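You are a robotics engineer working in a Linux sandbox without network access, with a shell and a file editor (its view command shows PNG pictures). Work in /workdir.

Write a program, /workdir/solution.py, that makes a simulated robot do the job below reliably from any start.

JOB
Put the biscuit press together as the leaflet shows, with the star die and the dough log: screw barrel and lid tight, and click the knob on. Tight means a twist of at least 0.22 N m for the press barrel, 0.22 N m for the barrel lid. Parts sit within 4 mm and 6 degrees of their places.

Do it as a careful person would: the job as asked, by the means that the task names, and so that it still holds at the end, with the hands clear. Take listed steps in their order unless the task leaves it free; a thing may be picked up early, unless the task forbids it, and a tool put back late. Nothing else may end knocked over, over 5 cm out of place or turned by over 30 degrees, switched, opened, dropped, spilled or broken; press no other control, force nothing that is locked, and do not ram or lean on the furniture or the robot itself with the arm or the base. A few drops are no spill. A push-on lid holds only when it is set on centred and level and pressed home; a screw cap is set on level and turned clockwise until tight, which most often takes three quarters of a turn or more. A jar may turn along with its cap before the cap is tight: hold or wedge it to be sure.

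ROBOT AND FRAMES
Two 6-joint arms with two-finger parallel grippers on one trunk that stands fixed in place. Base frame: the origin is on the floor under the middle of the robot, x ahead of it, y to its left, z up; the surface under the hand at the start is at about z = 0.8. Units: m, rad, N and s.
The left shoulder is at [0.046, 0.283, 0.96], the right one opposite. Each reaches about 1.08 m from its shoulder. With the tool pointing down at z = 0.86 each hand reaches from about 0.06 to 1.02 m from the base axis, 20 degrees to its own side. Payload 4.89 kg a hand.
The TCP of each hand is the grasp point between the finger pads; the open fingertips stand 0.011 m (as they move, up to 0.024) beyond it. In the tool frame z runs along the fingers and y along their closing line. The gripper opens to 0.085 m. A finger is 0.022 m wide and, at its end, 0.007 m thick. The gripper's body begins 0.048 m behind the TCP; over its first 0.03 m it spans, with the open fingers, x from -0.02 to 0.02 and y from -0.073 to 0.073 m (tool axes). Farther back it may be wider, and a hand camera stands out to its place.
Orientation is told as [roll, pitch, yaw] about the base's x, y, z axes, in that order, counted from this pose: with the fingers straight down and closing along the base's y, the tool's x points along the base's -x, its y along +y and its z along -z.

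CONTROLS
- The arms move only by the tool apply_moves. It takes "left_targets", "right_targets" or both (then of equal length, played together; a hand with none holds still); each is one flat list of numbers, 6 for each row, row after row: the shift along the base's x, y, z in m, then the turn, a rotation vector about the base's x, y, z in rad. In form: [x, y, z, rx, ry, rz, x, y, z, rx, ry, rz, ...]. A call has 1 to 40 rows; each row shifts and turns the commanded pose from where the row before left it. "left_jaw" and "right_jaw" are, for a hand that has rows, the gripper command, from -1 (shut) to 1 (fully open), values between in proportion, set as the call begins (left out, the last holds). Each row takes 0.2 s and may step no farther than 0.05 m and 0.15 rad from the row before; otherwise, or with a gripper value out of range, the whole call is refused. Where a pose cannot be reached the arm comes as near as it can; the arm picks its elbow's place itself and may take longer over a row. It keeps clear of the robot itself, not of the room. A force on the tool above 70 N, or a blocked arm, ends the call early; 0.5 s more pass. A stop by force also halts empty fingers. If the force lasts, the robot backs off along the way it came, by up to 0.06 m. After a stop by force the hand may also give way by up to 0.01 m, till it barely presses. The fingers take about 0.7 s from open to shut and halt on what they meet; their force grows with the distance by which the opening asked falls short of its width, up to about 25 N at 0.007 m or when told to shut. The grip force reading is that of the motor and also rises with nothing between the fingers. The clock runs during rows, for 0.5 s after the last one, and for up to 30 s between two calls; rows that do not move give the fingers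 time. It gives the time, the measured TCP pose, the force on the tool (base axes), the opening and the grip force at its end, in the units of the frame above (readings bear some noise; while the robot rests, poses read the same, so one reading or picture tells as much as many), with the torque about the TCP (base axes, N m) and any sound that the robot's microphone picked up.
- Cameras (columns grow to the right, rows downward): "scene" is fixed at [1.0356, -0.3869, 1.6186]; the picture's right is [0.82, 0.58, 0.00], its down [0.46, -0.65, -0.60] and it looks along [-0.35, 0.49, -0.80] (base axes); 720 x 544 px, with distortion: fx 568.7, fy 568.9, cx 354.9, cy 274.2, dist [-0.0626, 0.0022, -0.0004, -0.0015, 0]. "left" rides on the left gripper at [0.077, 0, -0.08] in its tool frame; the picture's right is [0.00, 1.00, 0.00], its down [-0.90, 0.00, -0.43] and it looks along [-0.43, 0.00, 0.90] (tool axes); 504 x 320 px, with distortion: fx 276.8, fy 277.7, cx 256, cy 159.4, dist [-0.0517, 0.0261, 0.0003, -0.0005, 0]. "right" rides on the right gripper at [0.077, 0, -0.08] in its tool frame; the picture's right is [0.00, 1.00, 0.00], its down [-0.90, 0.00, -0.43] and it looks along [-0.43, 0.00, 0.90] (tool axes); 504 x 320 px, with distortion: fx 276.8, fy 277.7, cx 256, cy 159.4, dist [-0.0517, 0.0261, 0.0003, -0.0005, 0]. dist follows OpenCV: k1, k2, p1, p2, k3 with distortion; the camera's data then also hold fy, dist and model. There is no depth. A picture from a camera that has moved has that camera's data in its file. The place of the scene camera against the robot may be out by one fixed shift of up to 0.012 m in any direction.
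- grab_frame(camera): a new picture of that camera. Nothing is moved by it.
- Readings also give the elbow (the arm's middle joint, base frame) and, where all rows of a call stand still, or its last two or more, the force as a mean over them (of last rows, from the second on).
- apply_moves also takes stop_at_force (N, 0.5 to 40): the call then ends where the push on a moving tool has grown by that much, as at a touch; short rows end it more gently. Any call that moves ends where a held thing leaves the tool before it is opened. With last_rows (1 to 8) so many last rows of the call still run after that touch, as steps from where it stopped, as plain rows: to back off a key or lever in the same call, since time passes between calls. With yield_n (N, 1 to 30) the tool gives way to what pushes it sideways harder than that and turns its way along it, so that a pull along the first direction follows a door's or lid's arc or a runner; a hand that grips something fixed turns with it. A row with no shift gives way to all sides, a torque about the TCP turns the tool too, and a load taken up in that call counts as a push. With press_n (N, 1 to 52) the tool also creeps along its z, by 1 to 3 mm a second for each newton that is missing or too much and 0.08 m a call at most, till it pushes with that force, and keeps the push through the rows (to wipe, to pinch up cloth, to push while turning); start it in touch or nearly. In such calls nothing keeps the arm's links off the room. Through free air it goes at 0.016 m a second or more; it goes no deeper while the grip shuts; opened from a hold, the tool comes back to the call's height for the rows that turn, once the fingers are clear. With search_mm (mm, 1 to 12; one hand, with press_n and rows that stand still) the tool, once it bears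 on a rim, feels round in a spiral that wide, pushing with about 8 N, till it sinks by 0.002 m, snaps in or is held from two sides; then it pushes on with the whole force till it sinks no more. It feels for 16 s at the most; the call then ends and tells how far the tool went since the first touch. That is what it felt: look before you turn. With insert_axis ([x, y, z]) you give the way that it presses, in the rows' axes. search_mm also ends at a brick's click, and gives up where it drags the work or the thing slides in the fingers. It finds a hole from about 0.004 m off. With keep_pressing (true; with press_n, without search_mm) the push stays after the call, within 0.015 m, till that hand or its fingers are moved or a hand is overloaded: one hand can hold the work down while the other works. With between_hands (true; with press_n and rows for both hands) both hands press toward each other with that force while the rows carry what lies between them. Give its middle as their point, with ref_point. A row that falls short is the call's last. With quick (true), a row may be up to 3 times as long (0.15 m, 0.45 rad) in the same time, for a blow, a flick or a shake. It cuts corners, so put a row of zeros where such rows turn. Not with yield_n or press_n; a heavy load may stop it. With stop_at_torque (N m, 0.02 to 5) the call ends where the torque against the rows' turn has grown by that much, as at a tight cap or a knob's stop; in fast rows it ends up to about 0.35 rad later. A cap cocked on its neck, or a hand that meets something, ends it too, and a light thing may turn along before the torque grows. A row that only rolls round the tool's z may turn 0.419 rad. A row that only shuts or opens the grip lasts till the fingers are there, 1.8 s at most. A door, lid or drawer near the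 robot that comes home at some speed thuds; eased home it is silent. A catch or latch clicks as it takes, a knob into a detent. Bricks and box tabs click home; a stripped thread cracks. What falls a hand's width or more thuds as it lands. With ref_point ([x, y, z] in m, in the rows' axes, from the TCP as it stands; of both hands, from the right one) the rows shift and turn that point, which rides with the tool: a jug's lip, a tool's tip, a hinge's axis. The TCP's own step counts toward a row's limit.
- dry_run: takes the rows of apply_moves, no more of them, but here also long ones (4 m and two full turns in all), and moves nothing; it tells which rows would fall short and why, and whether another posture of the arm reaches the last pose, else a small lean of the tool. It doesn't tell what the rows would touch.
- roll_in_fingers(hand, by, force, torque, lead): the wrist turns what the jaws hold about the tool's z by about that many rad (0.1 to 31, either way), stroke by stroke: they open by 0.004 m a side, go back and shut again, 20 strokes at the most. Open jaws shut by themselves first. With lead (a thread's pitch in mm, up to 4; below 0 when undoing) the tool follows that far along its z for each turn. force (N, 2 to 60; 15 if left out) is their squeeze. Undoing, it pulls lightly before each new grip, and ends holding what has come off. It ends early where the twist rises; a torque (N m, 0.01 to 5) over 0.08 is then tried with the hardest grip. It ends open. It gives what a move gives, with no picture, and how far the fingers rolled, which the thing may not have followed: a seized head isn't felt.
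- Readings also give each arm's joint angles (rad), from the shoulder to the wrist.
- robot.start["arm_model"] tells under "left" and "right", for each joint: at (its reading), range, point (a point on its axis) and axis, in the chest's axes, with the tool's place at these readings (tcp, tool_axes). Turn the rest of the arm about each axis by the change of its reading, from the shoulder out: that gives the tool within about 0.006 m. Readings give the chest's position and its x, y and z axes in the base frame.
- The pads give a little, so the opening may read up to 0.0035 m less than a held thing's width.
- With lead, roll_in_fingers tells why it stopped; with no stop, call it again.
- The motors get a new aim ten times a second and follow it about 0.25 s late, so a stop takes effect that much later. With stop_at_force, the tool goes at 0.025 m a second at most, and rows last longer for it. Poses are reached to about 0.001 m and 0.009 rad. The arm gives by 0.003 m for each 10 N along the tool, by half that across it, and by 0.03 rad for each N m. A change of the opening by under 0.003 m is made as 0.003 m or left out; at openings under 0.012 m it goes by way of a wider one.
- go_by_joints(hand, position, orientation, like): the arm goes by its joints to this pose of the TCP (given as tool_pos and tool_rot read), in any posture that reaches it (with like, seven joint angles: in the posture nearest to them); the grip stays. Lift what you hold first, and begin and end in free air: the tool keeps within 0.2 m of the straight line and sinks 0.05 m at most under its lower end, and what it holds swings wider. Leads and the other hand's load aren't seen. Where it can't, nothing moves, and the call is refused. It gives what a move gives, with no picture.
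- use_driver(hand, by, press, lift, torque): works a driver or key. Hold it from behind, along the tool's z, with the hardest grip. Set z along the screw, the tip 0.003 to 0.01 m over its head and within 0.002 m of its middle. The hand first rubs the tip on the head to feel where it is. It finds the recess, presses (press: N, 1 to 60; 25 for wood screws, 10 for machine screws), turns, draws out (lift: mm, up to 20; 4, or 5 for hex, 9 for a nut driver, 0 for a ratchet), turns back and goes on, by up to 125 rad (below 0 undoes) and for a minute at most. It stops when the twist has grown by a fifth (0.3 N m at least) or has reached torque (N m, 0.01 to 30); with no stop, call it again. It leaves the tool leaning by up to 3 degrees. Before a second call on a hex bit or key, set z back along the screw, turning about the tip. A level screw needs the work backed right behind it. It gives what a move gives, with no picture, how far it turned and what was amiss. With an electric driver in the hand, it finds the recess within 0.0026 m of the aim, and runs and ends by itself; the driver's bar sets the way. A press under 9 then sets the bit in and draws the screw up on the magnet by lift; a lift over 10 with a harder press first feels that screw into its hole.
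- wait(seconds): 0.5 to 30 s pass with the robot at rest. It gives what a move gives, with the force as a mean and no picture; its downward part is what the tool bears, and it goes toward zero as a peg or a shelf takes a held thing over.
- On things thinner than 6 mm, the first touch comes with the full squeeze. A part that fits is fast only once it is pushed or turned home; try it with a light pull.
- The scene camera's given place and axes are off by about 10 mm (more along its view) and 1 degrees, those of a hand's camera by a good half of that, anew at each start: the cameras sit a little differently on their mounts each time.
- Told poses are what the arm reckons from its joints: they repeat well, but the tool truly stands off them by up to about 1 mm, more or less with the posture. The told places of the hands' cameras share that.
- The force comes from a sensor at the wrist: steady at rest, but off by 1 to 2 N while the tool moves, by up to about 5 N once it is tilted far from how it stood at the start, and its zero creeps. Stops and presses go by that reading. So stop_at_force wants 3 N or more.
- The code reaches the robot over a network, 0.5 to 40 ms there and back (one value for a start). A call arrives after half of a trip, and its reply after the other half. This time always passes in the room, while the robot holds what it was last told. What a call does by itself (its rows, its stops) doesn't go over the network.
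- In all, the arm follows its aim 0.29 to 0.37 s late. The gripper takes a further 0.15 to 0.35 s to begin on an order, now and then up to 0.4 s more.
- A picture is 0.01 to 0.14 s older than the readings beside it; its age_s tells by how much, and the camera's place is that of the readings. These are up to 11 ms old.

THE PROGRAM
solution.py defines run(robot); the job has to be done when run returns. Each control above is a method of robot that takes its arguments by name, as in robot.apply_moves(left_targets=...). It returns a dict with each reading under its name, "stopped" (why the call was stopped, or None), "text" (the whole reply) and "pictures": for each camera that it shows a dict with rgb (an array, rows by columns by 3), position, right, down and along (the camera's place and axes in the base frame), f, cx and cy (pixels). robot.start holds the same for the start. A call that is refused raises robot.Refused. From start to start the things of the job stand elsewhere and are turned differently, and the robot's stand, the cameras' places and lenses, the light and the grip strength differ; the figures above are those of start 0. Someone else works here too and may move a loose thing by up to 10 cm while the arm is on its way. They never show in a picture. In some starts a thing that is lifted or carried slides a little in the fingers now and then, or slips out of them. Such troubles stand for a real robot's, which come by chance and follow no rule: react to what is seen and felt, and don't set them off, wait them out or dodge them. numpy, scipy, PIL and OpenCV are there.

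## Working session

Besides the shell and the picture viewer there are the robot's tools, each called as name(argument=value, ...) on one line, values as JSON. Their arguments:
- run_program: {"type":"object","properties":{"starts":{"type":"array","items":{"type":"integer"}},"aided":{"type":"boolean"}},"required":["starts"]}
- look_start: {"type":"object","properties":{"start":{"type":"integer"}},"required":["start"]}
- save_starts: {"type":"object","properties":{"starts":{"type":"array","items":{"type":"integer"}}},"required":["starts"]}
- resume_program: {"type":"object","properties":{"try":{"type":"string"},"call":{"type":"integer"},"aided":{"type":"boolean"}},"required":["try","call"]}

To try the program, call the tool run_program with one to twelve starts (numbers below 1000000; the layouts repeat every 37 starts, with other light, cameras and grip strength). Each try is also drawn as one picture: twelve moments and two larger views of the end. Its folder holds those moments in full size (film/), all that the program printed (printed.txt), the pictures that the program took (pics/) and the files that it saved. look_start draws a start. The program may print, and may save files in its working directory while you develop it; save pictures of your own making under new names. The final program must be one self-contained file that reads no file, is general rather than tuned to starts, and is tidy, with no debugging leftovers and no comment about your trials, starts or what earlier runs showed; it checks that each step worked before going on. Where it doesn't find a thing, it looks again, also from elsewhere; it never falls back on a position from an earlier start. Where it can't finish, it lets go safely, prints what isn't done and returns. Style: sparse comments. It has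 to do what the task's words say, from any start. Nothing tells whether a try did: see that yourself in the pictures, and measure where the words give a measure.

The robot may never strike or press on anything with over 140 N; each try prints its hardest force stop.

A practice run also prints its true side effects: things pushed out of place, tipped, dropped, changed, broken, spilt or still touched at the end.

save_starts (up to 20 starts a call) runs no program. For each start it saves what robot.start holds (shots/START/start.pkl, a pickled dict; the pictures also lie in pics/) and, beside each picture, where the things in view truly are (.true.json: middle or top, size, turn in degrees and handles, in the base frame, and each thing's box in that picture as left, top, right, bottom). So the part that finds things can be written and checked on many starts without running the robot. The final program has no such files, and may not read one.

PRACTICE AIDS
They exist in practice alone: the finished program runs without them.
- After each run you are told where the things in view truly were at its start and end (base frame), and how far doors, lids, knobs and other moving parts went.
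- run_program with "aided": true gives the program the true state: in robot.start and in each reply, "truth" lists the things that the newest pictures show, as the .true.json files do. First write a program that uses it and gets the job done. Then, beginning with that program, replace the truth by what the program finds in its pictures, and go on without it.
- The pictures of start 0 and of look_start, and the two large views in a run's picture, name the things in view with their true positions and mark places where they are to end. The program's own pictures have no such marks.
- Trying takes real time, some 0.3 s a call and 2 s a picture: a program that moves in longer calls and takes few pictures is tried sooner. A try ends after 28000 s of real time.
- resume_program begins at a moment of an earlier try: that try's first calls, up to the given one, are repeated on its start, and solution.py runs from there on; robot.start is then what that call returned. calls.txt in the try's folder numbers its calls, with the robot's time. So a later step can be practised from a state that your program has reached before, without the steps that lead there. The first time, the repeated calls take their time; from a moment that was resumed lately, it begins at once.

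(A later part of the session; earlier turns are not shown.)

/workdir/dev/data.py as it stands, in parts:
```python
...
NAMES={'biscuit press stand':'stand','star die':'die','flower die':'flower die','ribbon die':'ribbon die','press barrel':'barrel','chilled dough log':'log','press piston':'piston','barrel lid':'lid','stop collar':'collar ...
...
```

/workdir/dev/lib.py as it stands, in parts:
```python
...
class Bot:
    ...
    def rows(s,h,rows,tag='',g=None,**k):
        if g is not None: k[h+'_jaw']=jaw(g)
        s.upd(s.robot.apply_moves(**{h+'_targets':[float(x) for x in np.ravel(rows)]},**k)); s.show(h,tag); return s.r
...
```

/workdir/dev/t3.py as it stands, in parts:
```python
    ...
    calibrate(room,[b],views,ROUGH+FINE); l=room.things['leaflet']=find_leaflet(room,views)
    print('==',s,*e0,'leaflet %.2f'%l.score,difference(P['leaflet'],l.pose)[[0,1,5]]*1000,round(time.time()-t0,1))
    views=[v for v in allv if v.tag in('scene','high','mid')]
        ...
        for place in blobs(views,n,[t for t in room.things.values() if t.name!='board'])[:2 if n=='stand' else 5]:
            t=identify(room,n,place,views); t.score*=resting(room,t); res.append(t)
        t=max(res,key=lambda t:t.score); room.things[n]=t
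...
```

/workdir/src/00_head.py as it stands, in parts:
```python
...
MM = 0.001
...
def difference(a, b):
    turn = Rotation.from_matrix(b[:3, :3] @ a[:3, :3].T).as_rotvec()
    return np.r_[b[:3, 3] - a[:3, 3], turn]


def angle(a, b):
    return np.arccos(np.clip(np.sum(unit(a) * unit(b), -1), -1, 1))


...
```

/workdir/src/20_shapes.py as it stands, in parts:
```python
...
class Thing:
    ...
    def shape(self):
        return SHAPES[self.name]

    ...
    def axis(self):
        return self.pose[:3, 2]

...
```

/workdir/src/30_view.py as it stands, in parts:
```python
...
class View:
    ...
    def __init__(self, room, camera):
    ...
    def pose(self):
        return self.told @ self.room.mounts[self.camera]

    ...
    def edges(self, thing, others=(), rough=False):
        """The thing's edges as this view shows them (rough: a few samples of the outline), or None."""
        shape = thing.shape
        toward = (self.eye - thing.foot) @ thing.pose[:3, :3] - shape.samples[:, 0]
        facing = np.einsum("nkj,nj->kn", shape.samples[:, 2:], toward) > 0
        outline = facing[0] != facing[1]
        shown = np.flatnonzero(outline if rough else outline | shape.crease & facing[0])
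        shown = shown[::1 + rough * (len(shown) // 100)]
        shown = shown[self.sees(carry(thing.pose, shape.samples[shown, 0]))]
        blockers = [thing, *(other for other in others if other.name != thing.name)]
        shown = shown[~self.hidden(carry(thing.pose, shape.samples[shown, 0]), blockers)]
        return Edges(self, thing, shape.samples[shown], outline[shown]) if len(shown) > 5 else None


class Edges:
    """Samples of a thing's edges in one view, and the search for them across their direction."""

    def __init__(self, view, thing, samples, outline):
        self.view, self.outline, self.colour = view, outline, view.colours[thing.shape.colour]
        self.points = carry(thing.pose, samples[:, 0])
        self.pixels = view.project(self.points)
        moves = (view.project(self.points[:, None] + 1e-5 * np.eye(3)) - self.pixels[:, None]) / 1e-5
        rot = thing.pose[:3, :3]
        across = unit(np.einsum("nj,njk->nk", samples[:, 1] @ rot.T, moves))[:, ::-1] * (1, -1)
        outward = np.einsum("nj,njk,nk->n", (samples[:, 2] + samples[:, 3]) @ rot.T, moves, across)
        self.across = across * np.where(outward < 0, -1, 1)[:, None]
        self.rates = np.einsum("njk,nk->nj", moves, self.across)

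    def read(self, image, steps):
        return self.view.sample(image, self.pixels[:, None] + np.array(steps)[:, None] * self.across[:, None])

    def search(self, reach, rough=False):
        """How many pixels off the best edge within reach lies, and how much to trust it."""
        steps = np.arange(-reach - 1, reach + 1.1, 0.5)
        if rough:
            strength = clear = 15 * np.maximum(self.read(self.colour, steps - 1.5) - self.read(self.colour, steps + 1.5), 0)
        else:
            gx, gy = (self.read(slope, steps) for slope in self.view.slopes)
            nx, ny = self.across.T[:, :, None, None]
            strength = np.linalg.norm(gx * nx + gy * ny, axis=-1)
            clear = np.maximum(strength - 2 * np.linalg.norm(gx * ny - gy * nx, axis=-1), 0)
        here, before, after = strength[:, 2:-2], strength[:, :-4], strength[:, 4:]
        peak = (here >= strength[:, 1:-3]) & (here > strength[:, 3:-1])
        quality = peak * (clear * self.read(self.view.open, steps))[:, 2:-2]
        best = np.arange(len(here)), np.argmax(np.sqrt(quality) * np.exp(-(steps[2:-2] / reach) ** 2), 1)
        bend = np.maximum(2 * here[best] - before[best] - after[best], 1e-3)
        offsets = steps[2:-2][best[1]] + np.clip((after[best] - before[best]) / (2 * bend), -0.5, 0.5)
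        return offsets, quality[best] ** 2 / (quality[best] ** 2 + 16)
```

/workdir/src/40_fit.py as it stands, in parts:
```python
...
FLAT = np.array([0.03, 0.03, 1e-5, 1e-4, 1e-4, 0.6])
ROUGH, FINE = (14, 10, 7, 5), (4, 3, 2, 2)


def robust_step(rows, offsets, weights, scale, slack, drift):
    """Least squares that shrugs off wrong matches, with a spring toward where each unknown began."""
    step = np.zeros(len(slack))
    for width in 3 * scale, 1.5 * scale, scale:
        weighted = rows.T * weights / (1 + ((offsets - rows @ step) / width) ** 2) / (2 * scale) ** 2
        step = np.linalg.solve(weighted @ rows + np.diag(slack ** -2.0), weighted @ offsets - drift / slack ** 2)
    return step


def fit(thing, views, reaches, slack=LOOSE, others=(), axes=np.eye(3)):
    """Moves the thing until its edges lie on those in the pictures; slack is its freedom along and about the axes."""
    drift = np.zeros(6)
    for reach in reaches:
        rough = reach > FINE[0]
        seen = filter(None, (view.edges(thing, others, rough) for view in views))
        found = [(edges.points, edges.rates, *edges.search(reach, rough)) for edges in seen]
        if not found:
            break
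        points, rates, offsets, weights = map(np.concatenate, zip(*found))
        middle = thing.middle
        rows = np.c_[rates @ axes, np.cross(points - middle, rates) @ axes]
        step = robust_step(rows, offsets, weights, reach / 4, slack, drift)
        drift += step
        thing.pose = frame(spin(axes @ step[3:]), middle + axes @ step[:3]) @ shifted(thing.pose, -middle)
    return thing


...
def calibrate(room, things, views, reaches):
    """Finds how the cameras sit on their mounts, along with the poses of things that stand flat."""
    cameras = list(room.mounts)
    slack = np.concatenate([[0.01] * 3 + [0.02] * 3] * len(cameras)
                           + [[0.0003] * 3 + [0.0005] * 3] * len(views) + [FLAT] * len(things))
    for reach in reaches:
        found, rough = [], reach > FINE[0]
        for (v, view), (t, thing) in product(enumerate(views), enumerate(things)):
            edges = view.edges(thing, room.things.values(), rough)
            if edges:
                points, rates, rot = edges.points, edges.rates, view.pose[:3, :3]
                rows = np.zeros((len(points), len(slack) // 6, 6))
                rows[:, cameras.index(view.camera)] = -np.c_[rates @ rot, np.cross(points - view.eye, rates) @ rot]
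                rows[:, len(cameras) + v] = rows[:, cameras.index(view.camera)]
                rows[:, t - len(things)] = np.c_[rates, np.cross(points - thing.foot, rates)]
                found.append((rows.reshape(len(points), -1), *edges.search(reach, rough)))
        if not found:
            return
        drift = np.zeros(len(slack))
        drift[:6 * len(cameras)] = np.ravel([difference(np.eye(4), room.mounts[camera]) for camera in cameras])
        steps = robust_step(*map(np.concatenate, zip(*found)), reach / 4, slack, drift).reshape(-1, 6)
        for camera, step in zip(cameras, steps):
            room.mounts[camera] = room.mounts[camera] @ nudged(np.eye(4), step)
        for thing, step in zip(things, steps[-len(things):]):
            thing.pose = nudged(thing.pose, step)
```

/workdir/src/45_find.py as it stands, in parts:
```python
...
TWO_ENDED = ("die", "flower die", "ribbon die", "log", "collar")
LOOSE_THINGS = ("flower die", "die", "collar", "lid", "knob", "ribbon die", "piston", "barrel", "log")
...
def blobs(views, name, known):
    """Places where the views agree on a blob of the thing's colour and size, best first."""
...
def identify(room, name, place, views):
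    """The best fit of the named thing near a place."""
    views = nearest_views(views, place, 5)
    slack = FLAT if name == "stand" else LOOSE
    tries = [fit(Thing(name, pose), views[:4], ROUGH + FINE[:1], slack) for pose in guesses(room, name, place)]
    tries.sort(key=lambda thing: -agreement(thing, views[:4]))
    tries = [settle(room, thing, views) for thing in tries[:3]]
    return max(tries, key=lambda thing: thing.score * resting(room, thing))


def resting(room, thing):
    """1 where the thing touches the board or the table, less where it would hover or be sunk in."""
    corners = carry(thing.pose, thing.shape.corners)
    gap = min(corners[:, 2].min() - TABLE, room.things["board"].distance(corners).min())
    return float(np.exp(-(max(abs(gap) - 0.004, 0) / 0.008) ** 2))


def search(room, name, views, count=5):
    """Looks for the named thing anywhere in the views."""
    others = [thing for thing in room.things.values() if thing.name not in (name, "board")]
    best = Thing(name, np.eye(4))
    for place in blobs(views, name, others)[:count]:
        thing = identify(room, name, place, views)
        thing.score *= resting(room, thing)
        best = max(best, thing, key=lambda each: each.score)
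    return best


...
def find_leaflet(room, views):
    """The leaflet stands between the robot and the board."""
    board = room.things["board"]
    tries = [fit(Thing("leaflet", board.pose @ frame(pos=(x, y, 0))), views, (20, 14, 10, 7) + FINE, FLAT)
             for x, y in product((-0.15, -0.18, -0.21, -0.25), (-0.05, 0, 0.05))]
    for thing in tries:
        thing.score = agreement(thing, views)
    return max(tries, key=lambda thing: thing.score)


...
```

View /workdir/view/a.jpg

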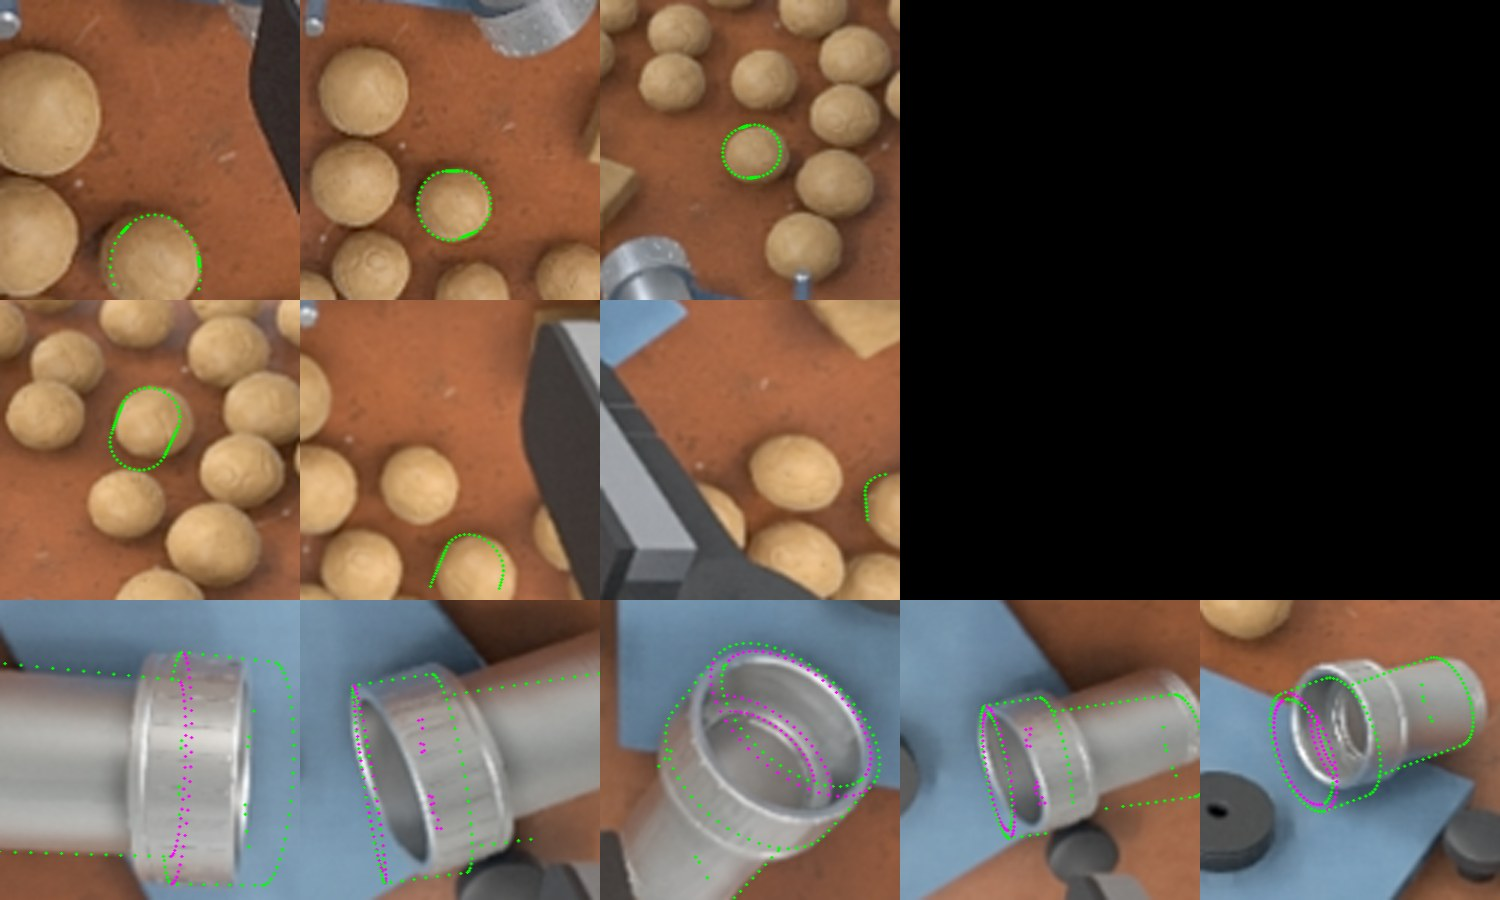

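```bash
cd /workdir; python3 - <<'E'
p='src/30_view.py'; s=open(p).read()
a=s.index('    def search(self, reach')
s=s[:a]+'''    def search(self, reach):
        """How far off the best edge within so many pixels lies, and how much to trust it."""
        step = max(0.5, reach / 16)
        steps = np.arange(-reach - 2 * step, reach + 2.1 * step, step)
        if self.rough:
            strength = clear = 15 * np.maximum(self.read(self.colour, steps - 3 * step) - self.read(self.colour, steps + 3 * step), 0)
        else:
            gx, gy = (self.read(slope, steps) for slope in self.view.slopes)
            nx, ny = self.across.T[:, :, None, None]
            strength = np.linalg.norm(gx * nx + gy * ny, axis=-1)
            clear = np.maximum(strength - 2 * np.linalg.norm(gx * ny - gy * nx, axis=-1), 0)
        here, before, after = strength[:, 2:-2], strength[:, :-4], strength[:, 4:]
        peak = (here >= strength[:, 1:-3]) & (here > strength[:, 3:-1])
        quality = peak * (clear * self.read(self.view.open, steps))[:, 2:-2]
        best = np.arange(len(here)), np.argmax(np.sqrt(quality) * np.exp(-(steps[2:-2] / reach) ** 2), 1)
        bend = np.maximum(2 * here[best] - before[best] - after[best], 1e-3)
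        offsets = steps[2:-2][best[1]] + step * np.clip((after[best] - before[best]) / bend, -1, 1)
        return offsets, quality[best] ** 2 / (quality[best] ** 2 + 16)

    def pull(self, reach):
        """Rates, offsets and weights in units of the reach, which is in pixels or, where rough, in mm."""
        if self.rough:
            reach = max(4.0, min(reach * MM, self.size) * np.linalg.norm(self.rates, axis=1).mean())
        offsets, weights = self.search(reach)
        return self.rates / reach, offsets / reach, weights
'''
s=s.replace("Edges(self, thing, shape.samples[shown], outline[shown])","Edges(self, thing, shape.samples[shown], outline[shown], rough)")
s=s.replace('''    def __init__(self, view, thing, samples, outline):
        self.view, self.outline, self.colour = view, outline, view.colours[thing.shape.colour]
''','''    def __init__(self, view, thing, samples, outline, rough):
        self.view, self.outline, self.rough = view, outline, rough
        self.colour, self.size = view.colours[thing.shape.colour], thing.shape.reach
''')
open(p,'w').write(s)
p='src/40_fit.py'; s=open(p).read()
s=s.replace("ROUGH, FINE = (14, 10, 7, 5), (4, 3, 2, 2)","ROUGH, FINE = (28, 20, 14, 9, 6), (4, 3, 2, 2)")
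s=s.replace("def robust_step(rows, offsets, weights, scale, slack, drift):","def robust_step(rows, offsets, weights, slack, drift):")
s=s.replace("for width in 3 * scale, 1.5 * scale, scale:","for width in 0.75, 0.4, 0.25:").replace("weighted = rows.T * weights / (1 + ((offsets - rows @ step) / width) ** 2) / (2 * scale) ** 2","weighted = rows.T * 4 * weights / (1 + ((offsets - rows @ step) / width) ** 2)")
s=s.replace('''        rough = reach > FINE[0]
        seen = filter(None, (view.edges(thing, others, rough) for view in views))
        found = [(edges.points, edges.rates, *edges.search(reach, rough)) for edges in seen]
''','''        seen = filter(None, (view.edges(thing, others, reach > FINE[0]) for view in views))
        found = [(edges.points, *edges.pull(reach)) for edges in seen]
''').replace("weights, reach / 4, slack","weights, slack").replace("zip(*found)), reach / 4, slack","zip(*found)), slack")
s=s.replace("found, rough = [], reach > FINE[0]","found = []").replace("room.things.values(), rough)","room.things.values(), reach > FINE[0])")
s=s.replace("points, rates, rot = edges.points, edges.rates, view.pose[:3, :3]","(rates, offsets, weights), points, rot = edges.pull(reach), edges.points, view.pose[:3, :3]").replace("*edges.search(reach, rough)))","offsets, weights))")
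open(p,'w').write(s)
p='src/45_find.py'; s=open(p).read()
s=s.replace("(20, 14, 10, 7) + FINE","ROUGH + FINE")
s=s.replace('''    return max(tries, key=lambda thing: thing.score * resting(room, thing))
''','''    sides = np.array([view.eye - place for view in views]).reshape(-1, 3)
    spread = angle(sides[:, None], sides).max(initial=0)
    for thing in tries:
        thing.score *= resting(room, thing) * min(1, spread / 0.8)
    return max(tries, key=lambda thing: thing.score)
''').replace("        thing.score *= resting(room, thing)\n        best","        best")
open(p,'w').write(s)
p='dev/t3.py'; s=open(p).read()
s=s.replace(" t.score*=resting(room,t);","").replace("print('==',s,*e0,","print('==',s,")
s+='''    calibrate(room,[t for t in room.things.values() if t.axis[2]>.9999 and t.name!='leaflet'],views+[v for v in allv if v.tag=='stand'],FINE)
    out=[]
    for tag,n in NAMES.items():
        vs=[v for v in allv if v.tag==(tag if n!='stand' else 'stand')]
        if not vs or n not in P: continue
        t=identify(room,n,room.things[n].middle,vs); r=Thing(n,P[n]); a=np.degrees(angle(t.axis,r.axis)); a=min(a,180-a) if n in TWO_ENDED else a
        out.append('%s %.2f %.1f%s'%(n,t.score,np.linalg.norm(t.middle-r.middle)*1000,'/%.0f'%a if a>1 else ''))
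        for m in LOOSE_THINGS:
            for place in blobs(vs,m,[x for x in room.things.values() if x.name in('leaflet','stand')])[:4]:
                if m in P and np.linalg.norm(place-Thing(m,P[m]).middle)>.05:
                    f=identify(room,m,place,vs)
                    if f.score>.3: out.append('[false %s %.2f on %s]'%(m,f.score,min(P,key=lambda k:np.linalg.norm(Thing(k,P[k]).middle-f.middle))+' %.0f'%(1000*min(np.linalg.norm(Thing(k,P[k]).middle-f.middle) for k in P))))
    print('   close:',' | '.join(out),*[difference(M[c],room.mounts[c])[:3]*1000 for c in ('left','right')])
'''
open(p,'w').write(s)
E
cd dev; export OMP_NUM_THREADS=1 OPENBLAS_NUM_THREADS=1; python3 t3.py 2 21 22 24 3 8 > /tmp/a.txt & python3 t3.py 13 14 16 20 31 34 > /tmp/b.txt; wait; cat /tmp/a.txt /tmp/b.txt
```

```text
== 2 leaflet 0.64 [-0.6  0.9  0. ] 0.5
   close: stand 0.33 0.2 | die 0.50 0.9/1 | barrel 0.44 1.2 | log 0.67 0.8 | piston 0.55 0.8 | lid 0.44 0.7 | collar 0.77 1.0 | knob 0.65 0.2 [ 0.1  0.1 -0.6] [ 0.1  0.  -0.2]
== 21 leaflet 0.76 [-0.3 -0.3 -2.5] 0.5
  stand      err  1.3 mm  0.0 deg tilt   0 0.32 2.4s 
   close: stand 0.30 0.9 | [false collar 0.36 on die 19] | die 0.71 1.1 | barrel 0.44 1.0 | log 0.72 0.7 | piston 0.60 0.8 | lid 0.51 0.6 | collar 0.68 0.8 | knob 0.39 0.9 [-0.1  0.1 -0.5] [0.4 0.  0.1]
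== 22 leaflet 0.73 [-0.6 -0.5  0.7] 0.4
  ribbon die err  0.5 mm  0.0 deg tilt   0 0.61 0.36 0.09 0.13 0.05 0.7s 
   close: stand 0.28 0.4 | die 0.62 0.5 | barrel 0.34 0.9 | log 0.76 1.3 | [false log 0.67 on log 1] | piston 0.45 1.0 | lid 0.39 0.6 | [false knob 0.35 on barrel 33] | [false ribbon die 0.55 on piston 28] | collar 0.70 1.1 | [false piston 0.31 on ribbon die 38] | knob 0.55 0.3 [ 0.5  0.6 -0.6] [ 0.   0.8 -0.7]
== 24 leaflet 0.72 [-0.4  0.   2.4] 0.5
   close: stand 0.40 0.3 | die 0.66 0.6 | barrel 0.42 0.7 | [false ribbon die 0.53 on piston 31] | log 0.71 0.5 | [false knob 0.34 on ribbon die 12] | [false log 0.72 on log 1] | piston 0.50 1.2 | lid 0.50 0.5 | collar 0.73 0.4 | knob 0.68 0.7 | [false ribbon die 0.31 on piston 32] [ 0.1  0.  -0.3] [-0.1 -0.   0. ]
== 3 leaflet 0.86 [-0.2 -0.3  1.3] 0.4
  stand      err  0.5 mm  0.0 deg tilt   0 0.29 2.1s 
   close: stand 0.33 0.4 | die 0.65 0.8 | [false collar 0.33 on die 17] | barrel 0.40 0.8 | [false ribbon die 0.34 on barrel 38] | log 0.64 0.9 | [false collar 0.42 on die 10] | piston 0.47 1.1 | lid 0.44 0.4 | collar 0.74 0.5 | knob 0.52 0.5 [-0.2  0.1  0.1] [ 0.3 -0.4 -0.1]
== 8 leaflet 0.72 [-0.2  0.2 -3.1] 0.4
   close: stand 0.29 0.3 | die 0.54 0.7 | barrel 0.45 0.7 | log 0.62 0.4 | piston 0.47 0.9 | lid 0.45 0.3 | collar 0.67 0.3 | knob 0.61 0.4 [ 0.3 -0.  -0.1] [ 0.3 -0.3 -0.2]
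== 13 leaflet 0.81 [ 0.1  0.5 -3.1] 0.5
   close: stand 0.32 0.5 | die 0.60 0.5 | barrel 0.41 0.5 | log 0.63 0.6 | piston 0.60 0.6 | lid 0.37 0.3 | collar 0.69 0.9 | knob 0.59 0.6 [ 0.2 -0.1 -0.1] [ 0.2  0.  -0. ]
== 14 leaflet 0.74 [-0.2 -0.6  0.8] 0.5
  stand      err  2.5 mm  0.0 deg tilt   0 0.31 2.5s 
   close: stand 0.30 1.9 | die 0.65 1.1 | barrel 0.46 1.9 | log 0.52 0.4 | piston 0.56 0.6 | lid 0.49 0.4 | collar 0.56 0.5/2 | knob 0.69 0.3 [-0.   0.2 -0.1] [ 0.3 -0.   0.1]
== 16 leaflet 0.72 [-0.4 -1.1  1. ] 0.4
   close: stand 0.35 0.1 | die 0.62 0.8 | barrel 0.33 0.5 | log 0.72 0.2 | [false collar 0.33 on die 10] | piston 0.58 0.2 | lid 0.41 0.2 | [false ribbon die 0.36 on piston 30] | collar 0.70 0.3 | knob 0.65 0.6 [ 0.  -0.  -0.1] [-0.1 -0.3  0.1]
== 20 leaflet 0.77 [ 0.5 -0.2  3.6] 0.4
  stand      err  0.7 mm  0.0 deg tilt   0 0.33 2.4s 
  log        err  0.5 mm  0.0 deg tilt   0 0.22 0.66 0.24 0.13 0.50 0.8s 
   close: stand 0.35 0.5 | die 0.64 0.8 | barrel 0.51 0.2 | [false ribbon die 0.31 on barrel 50] | [false ribbon die 0.31 on piston 37] | log 0.74 0.8 | [false log 0.70 on log 1] | piston 0.64 0.3 | lid 0.49 0.7 | collar 0.71 0.9 | [false collar 0.31 on die 13] | knob 0.60 1.0 | [false knob 0.37 on lid 13] [-0.1 -0.2 -0.2] [-0.2 -0.4  0.1]
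== 31 leaflet 0.76 [-0.4  0.6 -1.8] 0.4
   close: stand 0.34 0.6 | die 0.72 1.3 | barrel 0.46 1.2 | log 0.76 1.1 | piston 0.54 0.7 | lid 0.49 0.6 | [false knob 0.30 on barrel 32] | collar 0.79 1.0 | knob 0.63 0.5 [ 0.2 -0.1 -0.5] [ 0.1 -0.3 -0. ]
== 34 leaflet 0.78 [ 0.2 -0.6  0.3] 0.5
   close: stand 0.34 0.5 | die 0.68 0.2 | [false collar 0.47 on die 17] | barrel 0.49 0.1 | log 0.76 0.2 | lid 0.50 0.6 | [false ribbon die 0.43 on lid 98] | collar 0.72 0.5 | [false collar 0.33 on die 15] | knob 0.64 1.1 [-0.2  0.1 -0.4] [ 0.1 -0.1 -0.2]
```

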